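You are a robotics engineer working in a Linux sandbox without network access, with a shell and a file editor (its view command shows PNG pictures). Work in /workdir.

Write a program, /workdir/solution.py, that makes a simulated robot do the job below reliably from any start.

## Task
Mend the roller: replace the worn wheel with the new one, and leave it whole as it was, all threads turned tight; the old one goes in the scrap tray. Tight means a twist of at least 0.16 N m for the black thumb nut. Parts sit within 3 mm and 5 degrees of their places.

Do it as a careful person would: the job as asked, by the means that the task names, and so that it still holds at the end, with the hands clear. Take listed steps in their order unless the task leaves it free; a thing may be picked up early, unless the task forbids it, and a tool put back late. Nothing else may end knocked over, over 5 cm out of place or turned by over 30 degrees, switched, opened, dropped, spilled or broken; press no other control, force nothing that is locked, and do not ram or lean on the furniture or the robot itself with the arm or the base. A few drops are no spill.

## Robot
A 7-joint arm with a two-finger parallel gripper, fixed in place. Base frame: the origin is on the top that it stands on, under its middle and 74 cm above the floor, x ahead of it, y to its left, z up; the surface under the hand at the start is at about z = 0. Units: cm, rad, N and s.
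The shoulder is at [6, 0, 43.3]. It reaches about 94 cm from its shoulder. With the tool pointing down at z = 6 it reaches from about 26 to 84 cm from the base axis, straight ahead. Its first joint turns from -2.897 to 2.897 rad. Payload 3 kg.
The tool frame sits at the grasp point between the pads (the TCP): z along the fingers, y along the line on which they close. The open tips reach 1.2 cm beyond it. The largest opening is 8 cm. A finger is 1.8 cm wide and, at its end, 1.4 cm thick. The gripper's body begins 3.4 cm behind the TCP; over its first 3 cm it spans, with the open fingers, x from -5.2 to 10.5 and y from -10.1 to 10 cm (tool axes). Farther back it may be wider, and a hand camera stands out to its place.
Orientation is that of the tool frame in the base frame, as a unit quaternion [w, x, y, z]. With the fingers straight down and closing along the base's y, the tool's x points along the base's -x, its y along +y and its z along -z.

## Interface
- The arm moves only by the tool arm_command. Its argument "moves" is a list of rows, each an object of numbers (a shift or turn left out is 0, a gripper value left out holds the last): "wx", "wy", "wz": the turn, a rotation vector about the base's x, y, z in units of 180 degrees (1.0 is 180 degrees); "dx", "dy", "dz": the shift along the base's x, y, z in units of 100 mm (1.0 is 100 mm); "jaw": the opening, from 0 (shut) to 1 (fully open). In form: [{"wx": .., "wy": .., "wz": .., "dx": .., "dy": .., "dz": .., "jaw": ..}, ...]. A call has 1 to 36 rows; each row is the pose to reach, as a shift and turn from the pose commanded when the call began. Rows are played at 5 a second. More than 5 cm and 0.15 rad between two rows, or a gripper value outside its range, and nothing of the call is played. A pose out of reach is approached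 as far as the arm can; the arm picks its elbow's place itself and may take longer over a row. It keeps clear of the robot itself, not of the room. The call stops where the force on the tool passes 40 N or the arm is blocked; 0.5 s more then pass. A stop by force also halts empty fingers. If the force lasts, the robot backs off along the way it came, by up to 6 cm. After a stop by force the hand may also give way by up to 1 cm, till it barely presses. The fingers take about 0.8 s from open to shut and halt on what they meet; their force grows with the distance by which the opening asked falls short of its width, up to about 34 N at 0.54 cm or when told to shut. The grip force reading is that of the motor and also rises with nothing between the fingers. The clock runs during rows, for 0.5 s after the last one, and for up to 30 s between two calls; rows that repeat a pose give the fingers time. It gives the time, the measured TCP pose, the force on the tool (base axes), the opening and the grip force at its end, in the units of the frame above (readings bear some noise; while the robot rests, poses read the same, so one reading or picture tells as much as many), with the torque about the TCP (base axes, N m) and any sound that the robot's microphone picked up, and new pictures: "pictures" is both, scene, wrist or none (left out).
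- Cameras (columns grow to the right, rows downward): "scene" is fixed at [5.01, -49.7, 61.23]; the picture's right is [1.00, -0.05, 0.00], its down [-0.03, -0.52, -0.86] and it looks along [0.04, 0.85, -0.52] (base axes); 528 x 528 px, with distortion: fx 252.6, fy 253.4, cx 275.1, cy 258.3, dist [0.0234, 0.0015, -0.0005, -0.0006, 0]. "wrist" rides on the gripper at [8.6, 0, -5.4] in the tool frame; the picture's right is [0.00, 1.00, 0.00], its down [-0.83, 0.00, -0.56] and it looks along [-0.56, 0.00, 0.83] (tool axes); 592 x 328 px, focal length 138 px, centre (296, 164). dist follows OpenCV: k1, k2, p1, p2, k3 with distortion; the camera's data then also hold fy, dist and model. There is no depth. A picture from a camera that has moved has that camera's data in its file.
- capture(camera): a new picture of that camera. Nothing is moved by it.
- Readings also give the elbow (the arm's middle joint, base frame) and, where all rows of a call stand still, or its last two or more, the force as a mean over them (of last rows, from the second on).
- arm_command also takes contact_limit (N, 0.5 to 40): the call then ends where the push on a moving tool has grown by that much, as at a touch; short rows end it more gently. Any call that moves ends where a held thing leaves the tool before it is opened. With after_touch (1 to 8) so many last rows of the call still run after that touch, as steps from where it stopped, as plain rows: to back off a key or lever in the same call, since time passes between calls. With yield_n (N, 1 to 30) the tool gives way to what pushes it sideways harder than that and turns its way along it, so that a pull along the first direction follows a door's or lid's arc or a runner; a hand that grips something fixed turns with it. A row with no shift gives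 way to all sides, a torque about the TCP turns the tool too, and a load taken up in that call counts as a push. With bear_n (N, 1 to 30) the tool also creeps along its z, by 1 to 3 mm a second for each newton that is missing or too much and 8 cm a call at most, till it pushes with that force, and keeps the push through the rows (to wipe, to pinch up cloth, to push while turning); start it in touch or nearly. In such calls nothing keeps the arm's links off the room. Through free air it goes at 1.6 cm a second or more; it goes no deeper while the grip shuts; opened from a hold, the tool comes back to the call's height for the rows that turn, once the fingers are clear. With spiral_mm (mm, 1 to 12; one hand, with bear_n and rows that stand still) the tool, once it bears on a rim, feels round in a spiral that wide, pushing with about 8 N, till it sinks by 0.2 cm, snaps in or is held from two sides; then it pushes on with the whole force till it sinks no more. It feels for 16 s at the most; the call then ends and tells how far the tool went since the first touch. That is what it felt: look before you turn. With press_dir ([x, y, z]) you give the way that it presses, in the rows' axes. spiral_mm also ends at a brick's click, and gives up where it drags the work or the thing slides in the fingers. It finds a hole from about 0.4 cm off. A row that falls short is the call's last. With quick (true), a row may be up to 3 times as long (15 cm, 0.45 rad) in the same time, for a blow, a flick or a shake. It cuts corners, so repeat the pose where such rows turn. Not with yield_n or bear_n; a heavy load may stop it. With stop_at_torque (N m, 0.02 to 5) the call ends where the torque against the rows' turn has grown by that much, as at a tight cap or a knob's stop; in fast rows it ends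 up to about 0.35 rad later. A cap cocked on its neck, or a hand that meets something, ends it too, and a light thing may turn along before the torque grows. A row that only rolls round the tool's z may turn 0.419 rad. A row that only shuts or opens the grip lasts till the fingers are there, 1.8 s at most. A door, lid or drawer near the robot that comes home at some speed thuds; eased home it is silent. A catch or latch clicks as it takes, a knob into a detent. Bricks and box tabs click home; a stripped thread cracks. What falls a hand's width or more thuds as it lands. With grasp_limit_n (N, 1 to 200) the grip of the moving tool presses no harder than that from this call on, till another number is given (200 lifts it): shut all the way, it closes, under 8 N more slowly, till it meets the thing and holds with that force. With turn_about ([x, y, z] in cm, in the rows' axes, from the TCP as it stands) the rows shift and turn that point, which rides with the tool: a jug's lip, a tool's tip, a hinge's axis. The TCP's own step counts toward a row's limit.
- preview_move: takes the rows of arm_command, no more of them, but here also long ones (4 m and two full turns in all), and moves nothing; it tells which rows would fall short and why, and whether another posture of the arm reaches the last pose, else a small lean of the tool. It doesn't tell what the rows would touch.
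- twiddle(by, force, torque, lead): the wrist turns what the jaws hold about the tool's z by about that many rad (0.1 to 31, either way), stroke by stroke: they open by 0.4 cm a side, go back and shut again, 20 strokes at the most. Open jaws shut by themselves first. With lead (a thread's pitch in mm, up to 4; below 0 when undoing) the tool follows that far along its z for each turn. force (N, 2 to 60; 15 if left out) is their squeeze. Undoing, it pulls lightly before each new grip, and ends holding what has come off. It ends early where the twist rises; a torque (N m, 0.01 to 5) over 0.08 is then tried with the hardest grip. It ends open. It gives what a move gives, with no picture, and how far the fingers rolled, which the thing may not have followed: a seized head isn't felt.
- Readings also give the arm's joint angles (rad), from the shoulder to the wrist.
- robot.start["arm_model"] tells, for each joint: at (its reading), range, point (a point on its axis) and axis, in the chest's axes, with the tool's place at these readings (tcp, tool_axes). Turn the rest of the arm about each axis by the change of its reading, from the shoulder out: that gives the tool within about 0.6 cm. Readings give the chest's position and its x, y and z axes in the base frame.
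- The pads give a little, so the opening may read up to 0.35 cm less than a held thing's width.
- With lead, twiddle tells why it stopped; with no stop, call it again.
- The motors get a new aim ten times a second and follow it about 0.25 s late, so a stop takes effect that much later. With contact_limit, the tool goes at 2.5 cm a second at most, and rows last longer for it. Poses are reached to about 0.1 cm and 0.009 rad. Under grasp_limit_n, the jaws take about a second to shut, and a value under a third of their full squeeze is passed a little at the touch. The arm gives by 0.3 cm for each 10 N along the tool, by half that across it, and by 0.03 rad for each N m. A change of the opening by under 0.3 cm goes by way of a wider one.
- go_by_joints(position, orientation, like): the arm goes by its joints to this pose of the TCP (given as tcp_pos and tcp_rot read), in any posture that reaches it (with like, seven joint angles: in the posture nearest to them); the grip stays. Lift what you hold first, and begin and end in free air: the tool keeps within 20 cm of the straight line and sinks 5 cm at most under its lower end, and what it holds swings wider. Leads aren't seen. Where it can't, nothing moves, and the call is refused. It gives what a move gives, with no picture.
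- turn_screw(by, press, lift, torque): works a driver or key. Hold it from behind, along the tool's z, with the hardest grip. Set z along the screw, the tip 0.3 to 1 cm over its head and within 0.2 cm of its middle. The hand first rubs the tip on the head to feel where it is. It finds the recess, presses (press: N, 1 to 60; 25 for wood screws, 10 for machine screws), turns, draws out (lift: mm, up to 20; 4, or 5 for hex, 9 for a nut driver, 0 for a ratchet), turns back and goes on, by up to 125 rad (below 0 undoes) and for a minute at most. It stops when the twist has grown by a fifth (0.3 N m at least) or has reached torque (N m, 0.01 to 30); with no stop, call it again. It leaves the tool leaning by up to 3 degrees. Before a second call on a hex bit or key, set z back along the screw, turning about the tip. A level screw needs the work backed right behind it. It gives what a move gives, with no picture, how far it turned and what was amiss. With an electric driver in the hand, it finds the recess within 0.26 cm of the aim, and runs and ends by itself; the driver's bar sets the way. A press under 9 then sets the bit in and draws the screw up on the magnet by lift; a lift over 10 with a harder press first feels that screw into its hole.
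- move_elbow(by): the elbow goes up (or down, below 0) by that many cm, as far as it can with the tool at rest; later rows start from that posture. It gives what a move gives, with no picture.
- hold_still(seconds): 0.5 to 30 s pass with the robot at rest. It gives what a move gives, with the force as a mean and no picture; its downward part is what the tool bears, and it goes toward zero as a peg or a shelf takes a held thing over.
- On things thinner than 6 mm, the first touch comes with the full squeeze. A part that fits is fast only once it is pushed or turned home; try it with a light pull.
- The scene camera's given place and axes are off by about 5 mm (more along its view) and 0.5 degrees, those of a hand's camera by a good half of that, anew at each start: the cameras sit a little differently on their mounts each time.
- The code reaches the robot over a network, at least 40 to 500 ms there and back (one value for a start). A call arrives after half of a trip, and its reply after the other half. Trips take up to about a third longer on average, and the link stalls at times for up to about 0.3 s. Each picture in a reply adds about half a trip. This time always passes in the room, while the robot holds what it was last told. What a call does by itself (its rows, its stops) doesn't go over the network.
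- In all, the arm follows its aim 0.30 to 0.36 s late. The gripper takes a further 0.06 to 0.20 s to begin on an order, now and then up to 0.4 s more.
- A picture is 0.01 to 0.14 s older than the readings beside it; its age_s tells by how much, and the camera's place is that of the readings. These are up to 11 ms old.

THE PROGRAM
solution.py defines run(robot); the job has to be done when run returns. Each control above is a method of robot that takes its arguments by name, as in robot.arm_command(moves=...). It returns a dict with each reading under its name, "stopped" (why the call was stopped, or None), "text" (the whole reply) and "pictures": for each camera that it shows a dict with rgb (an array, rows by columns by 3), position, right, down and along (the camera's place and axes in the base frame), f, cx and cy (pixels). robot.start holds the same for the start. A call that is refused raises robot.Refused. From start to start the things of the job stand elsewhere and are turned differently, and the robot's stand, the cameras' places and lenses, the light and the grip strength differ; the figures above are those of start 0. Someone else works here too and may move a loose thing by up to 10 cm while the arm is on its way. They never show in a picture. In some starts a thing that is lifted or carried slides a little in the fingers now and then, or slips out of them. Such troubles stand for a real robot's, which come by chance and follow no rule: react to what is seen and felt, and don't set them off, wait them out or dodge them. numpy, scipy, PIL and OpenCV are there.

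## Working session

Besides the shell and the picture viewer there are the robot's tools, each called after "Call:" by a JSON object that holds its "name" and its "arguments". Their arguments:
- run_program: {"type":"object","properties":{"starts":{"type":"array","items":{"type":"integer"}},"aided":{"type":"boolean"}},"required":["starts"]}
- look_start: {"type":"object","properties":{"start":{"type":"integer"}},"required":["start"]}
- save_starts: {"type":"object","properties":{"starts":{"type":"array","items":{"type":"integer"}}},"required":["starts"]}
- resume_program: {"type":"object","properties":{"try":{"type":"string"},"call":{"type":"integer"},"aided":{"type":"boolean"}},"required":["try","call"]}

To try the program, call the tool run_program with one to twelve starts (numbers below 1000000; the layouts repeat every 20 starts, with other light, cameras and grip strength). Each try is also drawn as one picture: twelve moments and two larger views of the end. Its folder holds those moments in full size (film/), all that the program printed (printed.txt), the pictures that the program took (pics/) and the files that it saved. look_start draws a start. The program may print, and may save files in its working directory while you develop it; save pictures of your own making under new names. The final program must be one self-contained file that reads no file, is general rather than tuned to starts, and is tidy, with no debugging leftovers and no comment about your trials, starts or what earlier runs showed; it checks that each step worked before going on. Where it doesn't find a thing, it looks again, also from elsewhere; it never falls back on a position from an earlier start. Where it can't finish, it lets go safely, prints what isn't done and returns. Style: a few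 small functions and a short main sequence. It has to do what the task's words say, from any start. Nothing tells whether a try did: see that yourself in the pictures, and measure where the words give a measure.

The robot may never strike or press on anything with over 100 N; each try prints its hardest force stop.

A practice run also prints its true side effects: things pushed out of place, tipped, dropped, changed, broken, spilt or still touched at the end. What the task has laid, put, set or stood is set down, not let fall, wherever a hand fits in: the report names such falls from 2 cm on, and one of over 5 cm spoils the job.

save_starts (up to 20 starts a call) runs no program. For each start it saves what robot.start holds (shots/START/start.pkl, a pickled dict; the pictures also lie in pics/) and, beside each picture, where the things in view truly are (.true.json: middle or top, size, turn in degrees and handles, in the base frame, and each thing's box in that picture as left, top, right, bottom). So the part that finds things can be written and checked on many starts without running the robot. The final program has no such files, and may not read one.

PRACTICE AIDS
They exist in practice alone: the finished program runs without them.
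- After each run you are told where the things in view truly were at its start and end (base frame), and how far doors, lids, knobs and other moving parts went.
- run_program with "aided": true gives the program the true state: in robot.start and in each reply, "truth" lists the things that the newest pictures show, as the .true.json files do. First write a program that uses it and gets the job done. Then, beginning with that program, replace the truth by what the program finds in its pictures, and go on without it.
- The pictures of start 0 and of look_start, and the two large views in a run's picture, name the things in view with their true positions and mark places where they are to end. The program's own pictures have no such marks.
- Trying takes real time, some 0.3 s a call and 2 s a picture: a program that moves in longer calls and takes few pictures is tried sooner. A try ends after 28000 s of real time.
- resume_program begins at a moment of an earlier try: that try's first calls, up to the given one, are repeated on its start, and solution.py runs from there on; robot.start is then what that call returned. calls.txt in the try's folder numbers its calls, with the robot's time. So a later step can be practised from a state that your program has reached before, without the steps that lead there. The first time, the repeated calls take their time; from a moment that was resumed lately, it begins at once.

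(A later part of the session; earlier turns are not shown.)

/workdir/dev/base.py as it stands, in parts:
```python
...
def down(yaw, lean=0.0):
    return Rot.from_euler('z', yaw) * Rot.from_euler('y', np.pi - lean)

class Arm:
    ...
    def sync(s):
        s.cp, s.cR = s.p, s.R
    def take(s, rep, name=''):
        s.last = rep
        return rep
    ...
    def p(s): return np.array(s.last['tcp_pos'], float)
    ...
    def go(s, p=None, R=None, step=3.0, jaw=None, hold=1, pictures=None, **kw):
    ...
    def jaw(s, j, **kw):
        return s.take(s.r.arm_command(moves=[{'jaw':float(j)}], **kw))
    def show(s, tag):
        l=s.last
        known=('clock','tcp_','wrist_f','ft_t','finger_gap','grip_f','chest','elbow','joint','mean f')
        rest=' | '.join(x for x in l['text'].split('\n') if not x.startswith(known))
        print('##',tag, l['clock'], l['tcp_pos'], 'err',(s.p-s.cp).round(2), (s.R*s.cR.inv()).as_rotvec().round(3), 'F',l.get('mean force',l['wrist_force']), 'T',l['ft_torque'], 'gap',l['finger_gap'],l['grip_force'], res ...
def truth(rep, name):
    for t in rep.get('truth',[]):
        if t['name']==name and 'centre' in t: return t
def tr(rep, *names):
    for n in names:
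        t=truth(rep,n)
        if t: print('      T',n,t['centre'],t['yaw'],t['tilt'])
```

Call:
{"name": "resume_program", "arguments": {"try": "runs/005_start0", "call": 58, "aided": true}}

```text
start 0: the program ran to its end; ended at 352 s after 20 calls; force stops 0; side effects: lift wheel is still touched; picture: runs/006_start0/film.png
truly, at the start (base frame, cm): new wheel middle [48.2, 23.3, 1.9], turned 1.0 degrees; brass collar middle [53.6, 21.3, 10.2], turned -135.0 degrees; black thumb nut middle [53.6, 21.3, 11.6], turned -135.0 degrees; worn wheel middle [53.6, 21.3, 8.3], turned -135.0 degrees; scrap tray top [46.5, 7.2, 0.4], turned -135.0 degrees; scrap tray middle [46.5, 7.2, 1.5], turned -135.0 degrees; roller parts board middle [62.8, 31.9, 1.0], turned -135.0 degrees; roller leaflet middle [72.3, 5.7, 13.3], turned -136.0 degrees; brass terminal block middle [26.0, 7.2, 0.5], turned -132.0 degrees; bypass diode middle [31.0, -1.9, 1.5], turned -135.0 degrees; brass terminal block middle [22.5, 3.7, 0.5], turned -137.0 degrees; bypass diode middle [27.8, -5.2, 1.5], turned 45.0 degrees
truly, at the end (base frame, cm): new wheel middle [53.7, 21.3, 13.9], turned 45.0 degrees; brass collar middle [37.8, 25.0, 0.6], turned -135.0 degrees; black thumb nut middle [42.2, 32.9, 0.7], turned -155.0 degrees; worn wheel middle [46.5, 7.3, 1.7], turned -135.0 degrees; scrap tray top [46.5, 7.2, 0.4], turned -135.0 degrees; roller parts board middle [62.8, 31.9, 1.0], turned -135.0 degrees; scrap tray middle [46.5, 7.2, 1.5], turned -135.0 degrees; roller leaflet middle [72.3, 5.7, 13.3], turned -136.0 degrees; brass terminal block middle [26.0, 7.2, 0.5], turned -132.0 degrees; bypass diode middle [31.0, -1.9, 1.5], turned -135.0 degrees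; brass terminal block middle [22.5, 3.7, 0.5], turned -137.0 degrees; bypass diode middle [27.8, -5.2, 1.5], turned 45.0 degrees; white breather vent middle [31.5, -8.9, 1.5], turned -135.0 degrees; diode board middle [29.6, -6.9, 0.6], turned -135.0 degrees; brass terminal block middle [19.0, 0.1, 0.5], turned -135.0 degrees; bypass diode middle [24.5, -8.4, 1.5], turned -135.0 degrees
## grip 325.7 [47.91, 23.35, 2.84] err [-0.01 -0.05 -0.02] [-0.    -0.006  0.001] F [0.19, 0.12, 0.1] T [0.02, -0.03, 0.0] gap 5.27 22.1 
      T new wheel [48.1, 23.2, 1.9] 0.0 13
## lift 327.5 [46.9, 23.79, 6.61] err [ 0.09 -0.02 -0.07] [-0.    -0.006  0.001] F [-0.5, 0.6, -1.5] T [0.01, 0.01, -0.01] gap 5.27 21.8 
      T new wheel [47.1, 23.7, 5.6] 0.0 13
## touch 333.4 [35.08, 32.89, 2.53] err [ 0.08 -0.11 -0.  ] [ 0.007 -0.004 -0.005] F [-0.1, -0.4, 0.5] T [0.02, 0.0, -0.02] gap 5.24 22.2 stopped in row 14: the force on the tool changed by as much as was asked; the commanded pose now lies on the row's line, as far along as the tool got
      T new wheel [35.1, 32.8, 1.5] 44.0 5
## up 335.8 [34.99, 32.96, 7.1] err [-0.01 -0.04  0.1 ] [ 0.007 -0.005  0.002] F [-0.2, 0.7, -0.5] T [0.03, 0.02, -0.01] gap 8.0 0.1 
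      T new wheel [35.1, 32.8, 1.3] 45.0 0
## at 337.8 [35.09, 32.79, 2.36] err [-0.01 -0.01  0.06] [ 0.007 -0.005  0.002] F [-0.3, 0.0, -0.2] T [0.01, -0.02, -0.03] gap 8.0 0.1 
      T new wheel [35.1, 32.8, 1.3] 45.0 0
## grip 339.5 [35.08, 32.79, 2.35] err [-0.02 -0.01  0.05] [ 0.007 -0.005  0.002] F [0.07, 0.03, 0.19] T [-0.04, 0.0, 0.0] gap 5.15 30.5 
      T new wheel [35.1, 32.8, 1.3] 45.0 0
## above 344.0 [53.71, 21.45, 16.91] err [ 0.11  0.15 -0.09] [ 0.007 -0.005  0.002] F [1.2, 0.1, -1.1] T [0.01, -0.01, -0.03] gap 5.15 30.7 
      T new wheel [53.8, 21.5, 15.8] 45.0 0
## rep 345.3 [53.6, 21.27, 16.0] err [ 0.   -0.03  0.  ] [ 0.007 -0.005  0.002] F [0.4, 0.3, -1.5] T [0.02, -0.02, 0.0] gap 5.15 30.3 
      T new wheel [53.6, 21.3, 14.9] 45.0 0
## rep 346.6 [53.75, 21.3, 15.04] err [0.15 0.   0.04] [ 0.007 -0.005  0.002] F [0.4, 0.0, -1.5] T [-0.01, -0.03, -0.01] gap 5.15 30.4 
      T new wheel [53.8, 21.3, 14.0] 45.0 0
## rep 348.0 [53.63, 21.32, 16.14] err [0.03 0.02 0.14] [ 0.007 -0.005  0.002] F [-0.2, -0.9, -1.0] T [0.02, 0.0, -0.05] gap 5.15 30.9 
      T new wheel [53.7, 21.4, 15.1] 45.0 0
## rep 349.3 [53.75, 21.37, 15.17] err [0.15 0.07 0.17] [ 0.007 -0.005  0.002] F [-0.1, 0.3, -0.7] T [0.01, -0.03, -0.01] gap 5.15 30.4 
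      T new wheel [53.8, 21.4, 14.1] 45.0 0
## rep 350.6 [53.65, 21.37, 16.04] err [0.05 0.07 0.04] [ 0.007 -0.005  0.002] F [-0.2, -0.8, -0.6] T [-0.04, -0.03, 0.0] gap 5.15 30.6 
      T new wheel [53.7, 21.4, 15.0] 45.0 0
## rep 351.9 [53.64, 21.29, 15.02] err [ 0.04 -0.01  0.02] [ 0.007 -0.005  0.002] F [-0.3, -0.9, -1.4] T [0.03, 0.02, -0.02] gap 5.15 30.2 
      T new wheel [53.7, 21.3, 13.9] 45.0 0
```

```bash
cd /workdir; cat > dev/e4.py <<'EOF'
def run(robot):
    a = Arm(robot)
    c = np.array([53.55,21.3])
    N,C,W,NW='black thumb nut','brass collar','worn wheel','new wheel'
    cur=[NW]
    def look(tag): a.show(tag); tr(a.last,cur[0])
    for off in ([0,0],[0.2,0],[0,0.2],[-0.3,0],[0.25,-0.25]):
        print('OFF',off)
        q=c+off
        a.go([*q,15.2],step=0.5)
        a.go([*q,9.0],step=0.25,contact_limit=4); look('down')
        if a.p[2]>9.6:
            a.take(robot.arm_command(moves=[{}]*3,bear_n=10,spiral_mm=5)); a.sync(); look('spiral')
        if a.p[2]>9.6 and a.p[2]<14:
            a.go([*a.p[:2],9.0],step=0.25,contact_limit=6); look('down2')
        a.take(robot.capture(camera='wrist')) if 0 else None
        a.go([*a.p[:2],15.2],step=0.5,pictures='wrist'); look('up')
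EOF
cat dev/base.py dev/e4.py > solution.py
```

```text
(no output)
```

Call:
{"name": "resume_program", "arguments": {"try": "runs/006_start0", "call": 78, "aided": true}}

```text
start 0: the program ran to its end; ended at 424 s after 22 calls; force stops 0; side effects: lift wheel is still touched; picture: runs/007_start0/film.png
truly, at the start (base frame, cm): new wheel middle [48.2, 23.3, 1.9], turned 1.0 degrees; brass collar middle [53.6, 21.3, 10.2], turned -135.0 degrees; black thumb nut middle [53.6, 21.3, 11.6], turned -135.0 degrees; worn wheel middle [53.6, 21.3, 8.3], turned -135.0 degrees; scrap tray top [46.5, 7.2, 0.4], turned -135.0 degrees; scrap tray middle [46.5, 7.2, 1.5], turned -135.0 degrees; roller parts board middle [62.8, 31.9, 1.0], turned -135.0 degrees; roller leaflet middle [72.3, 5.7, 13.3], turned -136.0 degrees; brass terminal block middle [26.0, 7.2, 0.5], turned -132.0 degrees; bypass diode middle [31.0, -1.9, 1.5], turned -135.0 degrees; brass terminal block middle [22.5, 3.7, 0.5], turned -137.0 degrees; bypass diode middle [27.8, -5.2, 1.5], turned 45.0 degrees
truly, at the end (base frame, cm): new wheel middle [53.6, 21.4, 14.1], turned 45.0 degrees; brass collar middle [37.8, 25.0, 0.6], turned -135.0 degrees; black thumb nut middle [42.2, 32.9, 0.7], turned -155.0 degrees; worn wheel middle [46.5, 7.3, 1.7], turned -135.0 degrees; scrap tray top [46.5, 7.2, 0.4], turned -135.0 degrees; roller parts board middle [62.8, 31.9, 1.0], turned -135.0 degrees; scrap tray middle [46.5, 7.2, 1.5], turned -135.0 degrees; roller leaflet middle [72.3, 5.7, 13.3], turned -136.0 degrees; brass terminal block middle [26.0, 7.2, 0.5], turned -132.0 degrees; bypass diode middle [31.0, -1.9, 1.5], turned -135.0 degrees; brass terminal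 block middle [22.5, 3.7, 0.5], turned -137.0 degrees; bypass diode middle [27.8, -5.2, 1.5], turned 45.0 degrees; white breather vent middle [31.5, -8.9, 1.5], turned -135.0 degrees; diode board middle [29.6, -6.9, 0.6], turned -135.0 degrees; brass terminal block middle [19.0, 0.1, 0.5], turned -135.0 degrees; bypass diode middle [24.5, -8.4, 1.5], turned -135.0 degrees
. 0. 0.] F [-0.46, -0.56, 4.99] T [-0.01, -0.04, 0.0] gap 5.13 30.1 the tool went since the first touch: [0.03, -0.29, -5.15] | stopped in row 3: it sank and bears again, or is held from two sides; the commanded pose is now the measured one
      T new wheel [53.6, 21.3, 8.3] 46.0 0
## up 395.4 [53.49, 21.23, 15.19] err [-0.04 -0.09 -0.01] [0. 0. 0.] F [0.4, 0.7, 0.2] T [-0.02, -0.01, 0.0] gap 5.13 30.1 
      T new wheel [53.5, 21.2, 14.1] 46.0 0
OFF [-0.3, 0]
## down 398.1 [53.23, 21.22, 14.54] err [-0.02 -0.08  0.  ] [0. 0. 0.] F [0.4, -0.1, 0.3] T [0.0, -0.01, 0.01] gap 5.13 30.5 stopped in row 5: the force on the tool changed by as much as was asked; the commanded pose now lies on the row's line, as far along as the tool got
      T new wheel [53.3, 21.2, 13.5] 46.0 0
## spiral 404.5 [53.48, 21.19, 13.22] err [0. 0. 0.] [0. 0. 0.] F [-1.23, -1.11, 6.29] T [0.01, -0.05, 0.02] gap 5.13 31.0 the tool went since the first touch: [0.23, -0.03, -1.3] | stopped in row 3: it sank and bears again, or is held from two sides; the commanded pose is now the measured one
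      T new wheel [53.5, 21.2, 12.2] 45.0 0
## down2 405.7 [53.46, 21.2, 13.22] err [-0.02  0.01  0.  ] [-0.    -0.     0.002] F [2.9, 0.2, 0.3] T [-0.01, -0.05, -0.02] gap 5.13 30.0 stopped in row 3: the force on the tool changed by as much as was asked; the commanded pose now lies on the row's line, as far along as the tool got
      T new wheel [53.5, 21.2, 12.2] 45.0 0
## up 407.4 [53.37, 21.19, 15.19] err [-0.09 -0.01 -0.01] [-0.     0.002  0.002] F [-0.8, -0.3, -0.8] T [-0.04, -0.02, 0.0] gap 5.13 30.4 
      T new wheel [53.4, 21.2, 14.1] 45.0 0
OFF [0.25, -0.25]
## down 410.2 [53.64, 21.17, 14.44] err [-0.16  0.12  0.  ] [0.002 0.    0.004] F [0.5, 1.8, -2.0] T [0.06, -0.03, 0.02] gap 5.13 30.6 stopped in row 5: the force on the tool changed by as much as was asked; the commanded pose now lies on the row's line, as far along as the tool got
      T new wheel [53.7, 21.2, 13.4] 46.0 0
## spiral 420.8 [53.59, 21.33, 9.37] err [0. 0. 0.] [0. 0. 0.] F [-1.94, 0.67, 4.04] T [-0.03, 0.0, 0.05] gap 5.13 30.0 the tool went since the first touch: [-0.1, 0.11, -3.85] | stopped in row 3: it sank and bears again, or is held from two sides; the commanded pose is now the measured one
      T new wheel [53.6, 21.3, 8.3] 45.0 1
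## up 424.1 [53.53, 21.33, 15.12] err [-0.06  0.   -0.08] [ 0.     0.    -0.002] F [-1.1, 1.4, 0.2] T [-0.02, 0.01, 0.01] gap 5.13 30.3 
      T new wheel [53.6, 21.4, 14.1] 45.0 1
```

```bash
cd /workdir; cat > dev/pr.sh <<'EOF'
#!/bin/bash
d=${1:-$(ls -d runs/* | tail -1)}
sed -e 's/the force on the tool changed by as much as was asked; the commanded pose now lies on the row.s line, as far along as the tool got/TOUCH/' $d/printed.txt
EOF
chmod +x dev/pr.sh; dev/pr.sh | head -30
```

```text
OFF [0, 0]
## down 355.6 [53.58, 21.18, 14.4] err [ 0.03 -0.12  0.  ] [ 0.002 -0.002  0.   ] F [0.8, 0.7, -1.3] T [0.03, -0.03, 0.02] gap 5.13 30.5 stopped in row 6: TOUCH
      T new wheel [53.6, 21.2, 13.3] 45.0 0
## spiral 363.0 [53.52, 21.33, 9.36] err [0. 0. 0.] [0. 0. 0.] F [-0.52, -0.2, 3.62] T [0.03, -0.03, 0.01] gap 5.13 30.4 the tool went since the first touch: [-0.03, 0.14, -3.86] | stopped in row 3: it sank and bears again, or is held from two sides; the commanded pose is now the measured one
      T new wheel [53.6, 21.3, 8.3] 45.0 0
## up 366.4 [53.55, 21.36, 15.29] err [0.03 0.03 0.09] [-0. -0. -0.] F [-0.3, 0.2, -1.6] T [-0.01, 0.0, 0.01] gap 5.13 30.5 
      T new wheel [53.6, 21.4, 14.2] 45.0 0
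OFF [0.2, 0]
## down 369.2 [53.83, 21.29, 14.53] err [ 0.08 -0.01  0.  ] [-0. -0. -0.] F [-0.2, -1.0, 0.9] T [-0.02, 0.0, 0.01] gap 5.13 29.8 stopped in row 5: TOUCH
      T new wheel [53.9, 21.3, 13.5] 45.0 0
## spiral 375.7 [53.71, 21.4, 13.22] err [0. 0. 0.] [0. 0. 0.] F [-1.26, -0.83, 6.27] T [-0.02, 0.01, -0.01] gap 5.13 30.4 the tool went since the first touch: [-0.13, 0.12, -1.31] | stopped in row 3: it sank and bears again, or is held from two sides; the commanded pose is now the measured one
      T new wheel [53.7, 21.4, 12.2] 45.0 1
## down2 376.8 [53.71, 21.4, 13.22] err [0. 0. 0.] [ 0.    -0.002  0.   ] F [0.5, 0.1, 0.8] T [0.0, -0.02, -0.02] gap 5.13 30.7 stopped in row 3: TOUCH
      T new wheel [53.7, 21.4, 12.2] 45.0 1
## up 378.5 [53.62, 21.37, 15.26] err [-0.09 -0.03  0.06] [0. 0. 0.] F [-0.6, -0.2, -0.6] T [0.0, 0.01, 0.0] gap 5.13 30.2 
      T new wheel [53.6, 21.4, 14.2] 45.0 1
OFF [0, 0.2]
## down 381.3 [53.51, 21.61, 14.54] err [-0.04  0.11  0.  ] [ 0.    -0.002  0.   ] F [1.1, 0.5, 1.0] T [-0.04, -0.02, 0.01] gap 5.13 30.2 stopped in row 5: TOUCH
      T new wheel [53.6, 21.6, 13.5] 45.0 1
## spiral 392.1 [53.53, 21.32, 9.35] err [0. 0. 0.] [0. 0. 0.] F [-0.46, -0.56, 4.99] T [-0.01, -0.04, 0.0] gap 5.13 30.1 the tool went since the first touch: [0.03, -0.29, -5.15] | stopped in row 3: it sank and bears again, or is held from two sides; the commanded pose is now the measured one
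      T new wheel [53.6, 21.3, 8.3] 46.0 0
## up 395.4 [53.49, 21.23, 15.19] err [-0.04 -0.09 -0.01] [0. 0. 0.] F [0.4, 0.7, 0.2] T [-0.02, -0.01, 0.0] gap 5.13 30.1 
      T new wheel [53.5, 21.2, 14.1] 46.0 0
OFF [-0.3, 0]
## down 398.1 [53.23, 21.22, 14.54] err [-0.02 -0.08  0.  ] [0. 0. 0.] F [0.4, -0.1, 0.3] T [0.0, -0.01, 0.01] gap 5.13 30.5 stopped in row 5: TOUCH
      T new wheel [53.3, 21.2, 13.5] 46.0 0
## spiral 404.5 [53.48, 21.19, 13.22] err [0. 0. 0.] [0. 0. 0.] F [-1.23, -1.11, 6.29] T [0.01, -0.05, 0.02] gap 5.13 31.0 the tool went since the first touch: [0.23, -0.03, -1.3] | stopped in row 3: it sank and bears again, or is held from two sides; the commanded pose is now the measured one
      T new wheel [53.5, 21.2, 12.2] 45.0 0
## down2 405.7 [53.46, 21.2, 13.22] err [-0.02  0.01  0.  ] [-0.    -0.     0.002] F [2.9, 0.2, 0.3] T [-0.01, -0.05, -0.02] gap 5.13 30.0 stopped in row 3: TOUCH
      T new wheel [53.5, 21.2, 12.2] 45.0 0
```

```bash
cd /workdir; sed -n 78,83p runs/007_start0/calls.txt; cat > dev/e5.py <<'EOF'
def run(robot):
    a = Arm(robot)
    c = np.array([53.55,21.32]); yaw0 = np.arctan2(c[1], c[0]-6)
    N,C,W,NW='black thumb nut','brass collar','worn wheel','new wheel'
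    cur=[NW]
    def look(tag): a.show(tag); tr(a.last,cur[0])
    a.jaw(1); a.go([*c,17],down(yaw0),pictures='wrist'); look('wheel left')
    def fetch(name, xy, z):
        cur[0]=name
        a.go([*xy,17]); a.go([*xy,5],jaw=0.7,pictures='wrist')
        w=truth(a.last,name)['centre']
        a.go([*w[:2],z],step=0.5); a.jaw(0,grasp_limit_n=25); look('grip')
        a.go([*xy,17]); a.go([*c,17]); a.go([*c,14.3],step=1,pictures='wrist'); look('over')
    fetch(C,[37.8,25],1.4)
    a.go([*c,10.5],step=0.25,contact_limit=3); look('down')
    for i in range(3):
        if a.p[2]<11.15: break
        a.take(robot.arm_command(moves=[{}]*3,bear_n=8,spiral_mm=5)); a.sync(); look('spiral')
    a.jaw(0.6); a.go([*c,17],down(yaw0),pictures='wrist'); look('left')
    fetch(N,[42.2,32.9],1.45)
    a.go([*c,12.5],step=0.2,contact_limit=3); look('down')
    a.take(robot.arm_command(moves=[{}]*3,bear_n=6,spiral_mm=4,pictures='wrist')); a.sync(); look('spiral')
    a.take(robot.twiddle(by=3,force=20,lead=1.25,torque=0.22)); a.sync(); look('tw')
    r=robot.capture(camera='wrist'); tr(r,N)
EOF
cat dev/base.py dev/e5.py > solution.py
```

```text
78 352.7 s arm_command
79 353.9 s arm_command
80 355.6 s arm_command
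81 363.0 s arm_command
82 366.4 s arm_command
83 367.5 s arm_command
```

Call:
{"name": "resume_program", "arguments": {"try": "runs/007_start0", "call": 81, "aided": true}}

```text
start 0: the program ran to its end; ended at 428 s after 23 calls; force stops 0; side effects: none; picture: runs/008_start0/film.png
truly, at the start (base frame, cm): new wheel middle [48.2, 23.3, 1.9], turned 1.0 degrees; brass collar middle [53.6, 21.3, 10.2], turned -135.0 degrees; black thumb nut middle [53.6, 21.3, 11.6], turned -135.0 degrees; worn wheel middle [53.6, 21.3, 8.3], turned -135.0 degrees; scrap tray top [46.5, 7.2, 0.4], turned -135.0 degrees; scrap tray middle [46.5, 7.2, 1.5], turned -135.0 degrees; roller parts board middle [62.8, 31.9, 1.0], turned -135.0 degrees; roller leaflet middle [72.3, 5.7, 13.3], turned -136.0 degrees; brass terminal block middle [26.0, 7.2, 0.5], turned -132.0 degrees; bypass diode middle [31.0, -1.9, 1.5], turned -135.0 degrees; brass terminal block middle [22.5, 3.7, 0.5], turned -137.0 degrees; bypass diode middle [27.8, -5.2, 1.5], turned 45.0 degrees
truly, at the end (base frame, cm): new wheel middle [53.6, 21.3, 8.3], turned 45.0 degrees; brass collar middle [53.6, 21.3, 10.2], turned -135.0 degrees; black thumb nut middle [53.6, 21.3, 12.3], turned 32.0 degrees; worn wheel middle [46.5, 7.3, 1.7], turned -135.0 degrees; scrap tray top [46.5, 7.2, 0.4], turned -135.0 degrees; roller parts board middle [62.8, 31.9, 1.0], turned -135.0 degrees; scrap tray middle [46.5, 7.2, 1.5], turned -135.0 degrees; roller leaflet middle [72.3, 5.7, 13.3], turned -136.0 degrees; brass terminal block middle [26.0, 7.2, 0.5], turned -132.0 degrees; bypass diode middle [31.0, -1.9, 1.5], turned -135.0 degrees; brass terminal block middle [22.5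, 3.7, 0.5], turned -137.0 degrees; bypass diode middle [27.8, -5.2, 1.5], turned 45.0 degrees; white breather vent middle [31.5, -8.9, 1.5], turned -135.0 degrees; diode board middle [29.6, -6.9, 0.6], turned -135.0 degrees; brass terminal block middle [19.0, 0.1, 0.5], turned -135.0 degrees; bypass diode middle [24.5, -8.4, 1.5], turned -135.0 degrees
## wheel left 365.8 [53.9, 21.22, 16.92] err [ 0.35 -0.1  -0.08] [-0.004 -0.001 -0.   ] F [-0.8, 0.5, 0.5] T [0.0, -0.03, 0.01] gap 7.93 0.2 
      T new wheel [53.6, 21.3, 8.3] 45.0 0
## grip 374.4 [37.86, 25.01, 1.42] err [0.06 0.01 0.02] [-0.004  0.001 -0.002] F [-0.21, -0.05, -0.09] T [0.02, -0.03, 0.01] gap 2.14 22.0 
      T brass collar [37.8, 25.0, 0.6] -135.0 0
## over 380.1 [53.58, 21.31, 14.22] err [ 0.03 -0.01 -0.08] [-0.004  0.001 -0.002] F [0.0, -0.3, -0.2] T [-0.01, 0.0, -0.02] gap 2.14 22.0 
      T brass collar [53.6, 21.3, 13.4] -135.0 0
## down 384.1 [53.63, 21.34, 11.01] err [0.08 0.02 0.  ] [-0.004  0.001 -0.002] F [1.2, -0.2, -0.1] T [0.02, -0.01, 0.01] gap 2.14 21.8 stopped in row 16: the force on the tool changed by as much as was asked; the commanded pose now lies on the row's line, as far along as the tool got
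      T brass collar [53.6, 21.3, 10.2] -135.0 0
## left 386.7 [53.45, 21.25, 17.04] err [-0.1  -0.07  0.04] [-0.004  0.001 -0.002] F [0.4, 0.7, 1.0] T [-0.02, -0.01, 0.0] gap 4.83 0.0 
      T brass collar [53.6, 21.3, 10.2] -135.0 0
## grip 395.7 [42.16, 32.83, 1.37] err [-0.04 -0.07 -0.08] [-0.004  0.001 -0.002] F [-0.13, 0.09, -0.07] T [0.0, -0.01, -0.01] gap 2.78 20.4 
      T black thumb nut [42.2, 32.8, 0.7] -156.0 0
## over 401.4 [53.56, 21.31, 14.14] err [ 0.01 -0.01 -0.16] [-0.002 -0.    -0.   ] F [-0.1, 0.3, 0.0] T [0.01, -0.03, -0.01] gap 2.78 20.5 
      T black thumb nut [53.6, 21.3, 13.5] -156.0 0
## down 403.9 [53.59, 21.35, 13.01] err [0.04 0.03 0.  ] [-0.002 -0.    -0.   ] F [-0.7, -0.2, 0.7] T [-0.06, -0.01, 0.01] gap 2.78 20.7 stopped in row 9: the force on the tool changed by as much as was asked; the commanded pose now lies on the row's line, as far along as the tool got
      T black thumb nut [53.6, 21.3, 12.3] -156.0 0
## spiral 410.4 [53.59, 21.35, 13.01] err [0. 0. 0.] [0. 0. 0.] F [-0.17, 0.41, 5.41] T [-0.03, 0.07, 0.03] gap 2.78 20.2 the tool went since the first touch: [-0.01, 0.0, 0.0] | stopped in row 3: it sank and bears again, or is held from two sides; the commanded pose is now the measured one
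      T black thumb nut [53.6, 21.3, 12.3] -156.0 0
## tw 427.9 [53.55, 21.36, 12.91] err [0. 0. 0.] [0. 0. 0.] F [-0.16, 0.08, -0.06] T [0.02, 0.0, 0.01] gap 4.28 0.1 fingers rolled: 3.002 | strokes: 3
      T black thumb nut [53.6, 21.3, 12.3] 32.0 0
      T black thumb nut [53.6, 21.3, 12.3] 32.0 0
```

```bash
cd /workdir; tail -2 runs/008_start0/calls.txt; cat > dev/e6.py <<'EOF'
def run(robot):
    a = Arm(robot)
    N='black thumb nut'
    def look(tag): a.show(tag); tr(robot.capture(camera='wrist'),N)
    for i in range(4):
        a.take(robot.twiddle(by=20,force=20,lead=1.25,torque=0.22)); a.sync(); look('tw')
        if a.last['stopped']: break
    print(a.last['text']); print([k for k in a.last])
    a.jaw(0,grasp_limit_n=200); look('grip')
    for i in range(14):
        a.go(R=Rot.from_euler('z',-0.02)*a.cR,hold=3); a.show('t')
    look('end')
EOF
cat dev/base.py dev/e6.py > solution.py
```

```text
103 427.9 s twiddle
104 428.0 s capture
```

Call:
{"name": "resume_program", "arguments": {"try": "runs/008_start0", "call": 104, "aided": true}}

```text
start 0: the program ran to its end; ended at 607 s after 23 calls; force stops 0; side effects: lift nut is still touched; picture: runs/009_start0/film.png
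truly, at the start (base frame, cm): new wheel middle [48.2, 23.3, 1.9], turned 1.0 degrees; brass collar middle [53.6, 21.3, 10.2], turned -135.0 degrees; black thumb nut middle [53.6, 21.3, 11.6], turned -135.0 degrees; worn wheel middle [53.6, 21.3, 8.3], turned -135.0 degrees; scrap tray top [46.5, 7.2, 0.4], turned -135.0 degrees; scrap tray middle [46.5, 7.2, 1.5], turned -135.0 degrees; roller parts board middle [62.8, 31.9, 1.0], turned -135.0 degrees; roller leaflet middle [72.3, 5.7, 13.3], turned -136.0 degrees; brass terminal block middle [26.0, 7.2, 0.5], turned -132.0 degrees; bypass diode middle [31.0, -1.9, 1.5], turned -135.0 degrees; brass terminal block middle [22.5, 3.7, 0.5], turned -137.0 degrees; bypass diode middle [27.8, -5.2, 1.5], turned 45.0 degrees
truly, at the end (base frame, cm): new wheel middle [53.6, 21.3, 8.3], turned 45.0 degrees; brass collar middle [53.6, 21.3, 10.2], turned -135.0 degrees; black thumb nut middle [53.6, 21.3, 11.6], turned -157.0 degrees; worn wheel middle [46.5, 7.3, 1.7], turned -135.0 degrees; scrap tray top [46.5, 7.2, 0.4], turned -135.0 degrees; roller parts board middle [62.8, 31.9, 1.0], turned -135.0 degrees; scrap tray middle [46.5, 7.2, 1.5], turned -135.0 degrees; roller leaflet middle [72.3, 5.7, 13.3], turned -136.0 degrees; brass terminal block middle [26.0, 7.2, 0.5], turned -132.0 degrees; bypass diode middle [31.0, -1.9, 1.5], turned -135.0 degrees; brass terminal block middle [22.5, 3.7, 0.5], turned -137.0 degrees; bypass diode middle [27.8, -5.2, 1.5], turned 45.0 degrees; diode board middle [29.6, -6.9, 0.6], turned -135.0 degrees; white breather vent middle [31.5, -8.9, 1.5], turned -135.0 degrees; brass terminal block middle [19.0, 0.1, 0.5], turned -135.0 degrees; bypass diode middle [24.5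, -8.4, 1.5], turned -135.0 degrees
d', 'text', 'clock', 'tcp_pos', 'tcp_rot', 'wrist_force', 'mean force', 'ft_torque', 'finger_gap', 'grip_force', 'joint angles', 'elbow', 'chest position', 'chest axes', 'fingers rolled', 'strokes', 'truth', 'pictures']
## grip 585.4 [53.53, 21.32, 12.31] err [ 0.   -0.01  0.  ] [0. 0. 0.] F [0.02, 0.05, 0.01] T [0.02, -0.03, -0.01] gap 2.81 34.4 
      T black thumb nut [53.6, 21.3, 11.6] -156.0 0
## t 587.1 [53.53, 21.32, 12.31] err [ 0.   -0.01  0.  ] [0.    0.    0.014] F [0.14, -0.67, 0.11] T [-0.01, 0.02, 0.43] gap 2.81 33.7 
## t 588.6 [53.53, 21.33, 12.31] err [0. 0. 0.] [-0.002 -0.     0.016] F [0.16, -0.11, 0.39] T [-0.03, -0.01, 0.5] gap 2.82 33.9 
## t 590.1 [53.53, 21.33, 12.31] err [0. 0. 0.] [-0.002 -0.     0.014] F [0.09, -0.29, -0.13] T [-0.04, 0.0, 0.48] gap 2.85 33.8 
## t 591.6 [53.57, 21.34, 12.31] err [0.04 0.01 0.  ] [-0.002 -0.     0.014] F [-2.89, -0.2, 0.68] T [0.02, 0.03, 0.48] gap 2.85 34.5 
## t 593.1 [53.6, 21.34, 12.3] err [ 0.07  0.01 -0.01] [-0.002 -0.     0.011] F [0.09, -0.03, 2.21] T [0.01, -0.02, 0.48] gap 2.87 33.9 
## t 594.6 [53.58, 21.34, 12.3] err [ 0.05  0.01 -0.01] [-0.002 -0.     0.015] F [0.01, 0.08, 0.71] T [-0.01, -0.01, 0.44] gap 2.87 33.9 
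## t 596.2 [53.59, 21.34, 12.29] err [ 0.06  0.01 -0.02] [-0.002  0.     0.011] F [0.12, -0.29, 0.17] T [0.02, 0.02, 0.41] gap 2.88 34.2 
## t 597.7 [53.61, 21.35, 12.29] err [ 0.08  0.02 -0.02] [-0.002  0.     0.013] F [0.39, -2.8, 0.48] T [0.02, 0.01, 0.38] gap 2.88 34.1 
## t 599.2 [53.6, 21.34, 12.29] err [ 0.07  0.01 -0.02] [-0.002  0.     0.009] F [1.57, -3.22, 1.52] T [0.04, -0.01, 0.43] gap 2.88 34.1 
## t 600.7 [53.58, 21.34, 12.29] err [ 0.05  0.01 -0.02] [-0.002 -0.002  0.013] F [2.07, -2.48, 0.17] T [0.02, -0.04, 0.37] gap 2.87 33.6 
## t 602.2 [53.54, 21.34, 12.31] err [0.01 0.01 0.  ] [-0.004 -0.002  0.005] F [1.17, -2.71, 0.06] T [-0.03, -0.02, 0.32] gap 2.87 34.2 
## t 603.7 [53.54, 21.34, 12.31] err [0.01 0.01 0.  ] [-0.002 -0.002  0.009] F [0.0, -0.79, 0.26] T [0.0, -0.05, 0.34] gap 2.87 33.9 
## t 605.2 [53.54, 21.34, 12.31] err [0.01 0.01 0.  ] [-0.002 -0.002  0.011] F [-0.03, -0.58, 0.12] T [0.02, -0.01, 0.28] gap 2.87 33.5 
## t 606.7 [53.51, 21.34, 12.31] err [-0.02  0.01  0.  ] [-0.001 -0.002  0.007] F [0.14, 2.43, -0.27] T [0.01, -0.04, 0.22] gap 2.84 34.2 
## end 606.7 [53.51, 21.34, 12.31] err [-0.02  0.01  0.  ] [-0.001 -0.002  0.007] F [0.14, 2.43, -0.27] T [0.01, -0.04, 0.22] gap 2.84 34.2 
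      T black thumb nut [53.6, 21.3, 11.6] -156.0 0
```

```bash
cd /workdir; dev/pr.sh | head -22 | cut -c1-400
```

```text
## tw 494.1 [53.6, 21.33, 12.66] err [0. 0. 0.] [0. 0. 0.] F [-0.03, 0.16, 0.18] T [0.02, 0.02, 0.01] gap 4.45 0.1 fingers rolled: 17.279 | strokes: 7
      T black thumb nut [53.6, 21.3, 11.9] 124.0 0
## tw 558.6 [53.62, 21.36, 12.34] err [0. 0. 0.] [0. 0. 0.] F [0.11, -0.14, 0.14] T [0.0, -0.01, 0.01] gap 4.43 0.1 fingers rolled: 15.708 | strokes: 6
      T black thumb nut [53.6, 21.3, 11.6] -53.0 0
## tw 583.6 [53.53, 21.33, 12.31] err [0. 0. 0.] [0. 0. 0.] F [-0.1, 0.11, 0.16] T [0.0, 0.0, 0.0] gap 4.37 0.0 fingers rolled: 1.833 | strokes: 3 | stopped: the twist at the wrist rose to the torque asked for
      T black thumb nut [53.6, 21.3, 11.6] -156.0 0
clock: 583.6
tcp_pos: [53.53, 21.33, 12.31]
tcp_rot: [0.002, -0.123, 0.992, 0.001]
wrist_force: [-1.1, 0.4, 0.1]
mean force: [-0.1, 0.11, 0.16]
ft_torque: [0.0, 0.0, 0.0]
finger_gap: 4.37
grip_force: 0.0
joint angles: [0.407, 0.522, 0.012, 2.288, -0.017, 0.33, 0.188]
elbow: [26.94, 9.48, 66.75]
chest position: [0.0, 0.02, 43.3]
chest axes: [[1.0, 0.0, 0.0], [0.0, 1.0, 0.0], [0.0, 0.0, 1.0]]
fingers rolled: 1.833
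strokes: 3
stopped: the twist at the wrist rose to the torque asked for
['stopped', 'text', 'clock', 'tcp_pos', 'tcp_rot', 'wrist_force', 'mean force', 'ft_torque', 'finger_gap', 'grip_force', 'joint angles', 'elbow', 'chest position', 'chest axes', 'fingers rolled', 'strokes', 'truth', 'pictures']
```

```bash
cd /workdir; cat > dev/e7.py <<'EOF'
N,C,W,NW='black thumb nut','brass collar','worn wheel','new wheel'
H={N:1.4,C:1.2,W:2.6,NW:2.6}; D={N:3,C:2.2,W:5.2,NW:5.2}
def run(robot):
    a = Arm(robot); LOG=[]; T={}
    def upd(rep):
        for t in rep.get('truth',[]):
            if 'centre' in t: T[t['name']]=t
    def snap(tag, name=None):
        r=robot.capture(camera='wrist'); upd(r)
        pic=dict(r['pictures']['wrist']); pic['rgb']=cv2.imencode('.png',pic['rgb'])[1]
        LOG.append(dict(tag=tag,name=name,pic=pic,p=a.p,R=a.R.as_matrix(),gap=a.last['finger_gap'],truth=r['truth']))
        if name:
            t=truth(r,name)
            if t: print(tag,name,a.last['clock'],'at',t['centre'],'tilt',t['tilt'],'inhand',a.R.inv().apply(t['centre']-a.p).round(2),'gap',a.last['finger_gap'], a.last['stopped'] or '')
            else: print(tag,name,'NOT SEEN')
    def pos(n): return np.array(T[n]['centre'])
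    rad=lambda q: np.arctan2(q[1],q[0]-6)
    def travel(xy,R,z=17,jaw=None):
        if a.p[2]<z-0.5: a.go([*a.cp[:2],z],step=2,hold=0)
        r=a.go([*xy,max(z,0)],R,jaw=jaw,hold=2)
        if r['stopped']: a.show('travel')
    upd(robot.start)
    try:
        c=pos(N)[:2]; yaw0=rad(c); R0=down(yaw0)
        travel(c*0.85,R0,32); snap('survey')
        if 'scrap tray' not in T: 
            travel(c,R0,32); snap('survey')
        tray=pos('scrap tray')[:2]
        travel(tray,down(rad(tray)),32); snap('survey')
        travel(c,R0,32); snap('survey')
        a.go([*c,22],R0,hold=2); snap('cal')
        for dy in (-1.5,0,1.5,3.0):
            a.go([*c,14.5],down(yaw0+dy),hold=2); snap('cal')
        a.go([*c,14.5],R0)
        u=(tray-c)/np.linalg.norm(tray-c); u=Rot.from_euler('z',0.3218).apply([*u,0])[:2]
        tray=pos('scrap tray')[:2]
        ang=np.radians(T['scrap tray']['yaw']); ux=np.array([np.cos(ang),np.sin(ang)]); uy=np.array([-ux[1],ux[0]])
        spots=[c+ux*i+uy*j for j in (-15,-23) for i in (8,0,-8,-16)]
        spots=[s for s in spots if np.linalg.norm(s-pos(NW)[:2])>8]
        def put(name,xy,z,R=None):
            R=down(rad(xy)) if R is None else R
            travel(xy,R); snap('carried',name)
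            a.go([*xy,z+1.3],hold=2); snap('low',name)
            a.go([*xy,z-1],step=0.25,contact_limit=3)
            a.jaw(min(1,(D[name]+2)/8)); a.go([*xy,z+4],hold=2); snap('put',name)
        def grab(name,p,R,f=25):
            a.go(p,R,step=0.5,contact_limit=8,hold=2,jaw=min(1,(D[name]+2.5)/8))
            if a.last['stopped']: a.show('grab')
            a.jaw(0,grasp_limit_n=f); snap('grip',name)
        def fetch(name,lean=0,yaw=None):
            for i in range(4):
                w=pos(name); R=down(rad(w) if yaw is None else yaw,lean); z=R.apply([0,0,1])
                g=w+[0,0,H[name]/2+{N:0.05,C:0.2}.get(name,-0.3)]
                travel((g-z*12)[:2],R,jaw=1); snap('far',name)
                a.go(g-z*4,R,hold=2); snap('near',name)
                if np.linalg.norm(pos(name)-w)>0.3: print('MOVED'); continue
                grab(name,g,R); a.go(g-z*3,step=1,hold=2); snap('lifted',name)
                if a.last['finger_gap']>1: return R
            raise RuntimeError('fetch')
        def mount(name,seat):
            for i in range(3):
                travel(c,R0); a.go([*c,13+H[name]],hold=2); snap('over',name)
                if a.last['finger_gap']>1: break
                print('LOST'); fetch(name)
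            off=pos(name)-a.p; zs=seat+H[name]/2-off[2]
            a.go([*(c-off[:2]),a.cp[2]],hold=1)
            a.go([*(c-off[:2]),zs-0.5],step=0.25,contact_limit=3)
            for i in range(4):
                if a.p[2]<zs+0.2: break
                a.take(robot.arm_command(moves=[{}]*3,bear_n=8,spiral_mm=5)); a.sync(); a.show('spiral')
            snap('seated',name)
        a.go([*c,12.35],R0,jaw=0.65,step=0.5)
        for i in range(6):
            a.take(robot.twiddle(by=-31,force=20,lead=-1.25)); a.sync(); a.show('undo')
            if a.last['stopped']: break
        snap('grip',N)
        a.go([*c,15],step=0.5,hold=2); snap('lifted',N)
        put(N,spots[0],1.45)
        travel(c,R0,jaw=0.7); a.go([*c,14.5],hold=2); snap('stack',C)
        grab(C,[*c,11.0],R0); a.go([*a.cp[:2],14.5],step=0.5,hold=2); snap('lifted',C)
        put(C,spots[1],1.4)
        travel(c,R0,jaw=1); a.go([*c,14.5],hold=2); snap('stack',W)
        grab(W,[*c,9.3],R0); a.go([*a.cp[:2],15.5],step=0.5,hold=2); snap('lifted',W)
        put(W,pos('scrap tray')[:2],2.7)
        travel(c,R0,jaw=1); snap('bare',NW)
        w=pos(NW); d=c-w[:2]; dist=np.linalg.norm(d)
        if dist<12:
            yaw=np.arctan2(d[1],d[0]); lean=0.3 if dist<8.5 else 0
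        else: yaw=rad(w); lean=0.3 if np.hypot(w[0]-6,w[1])>76 else 0
        R=fetch(NW,lean,yaw)
        put(NW,spots[2],2.4,down(rad(spots[2]),lean))
        for name,seat in ((NW,7.0),(C,9.6),(N,11.63)):
            fetch(name); mount(name,seat)
            if name!=N:
                a.jaw(min(1,(D[name]+2.5)/8)); a.go([*c,14.5],step=1,hold=2); snap('mounted',name)
        for i in range(6):
            a.take(robot.twiddle(by=31,force=20,lead=1.25,torque=0.25)); a.sync(); a.show('do up')
            if a.last['stopped']: break
        a.go([*c,14.5],step=1,hold=2,jaw=1); snap('mounted',N)
        a.go([*c,25],hold=2); snap('end',N)
    finally:
        pickle.dump(LOG,open('log.pkl','wb'))
EOF
cat dev/base.py dev/e7.py > solution.py
```

```text
(no output)
```

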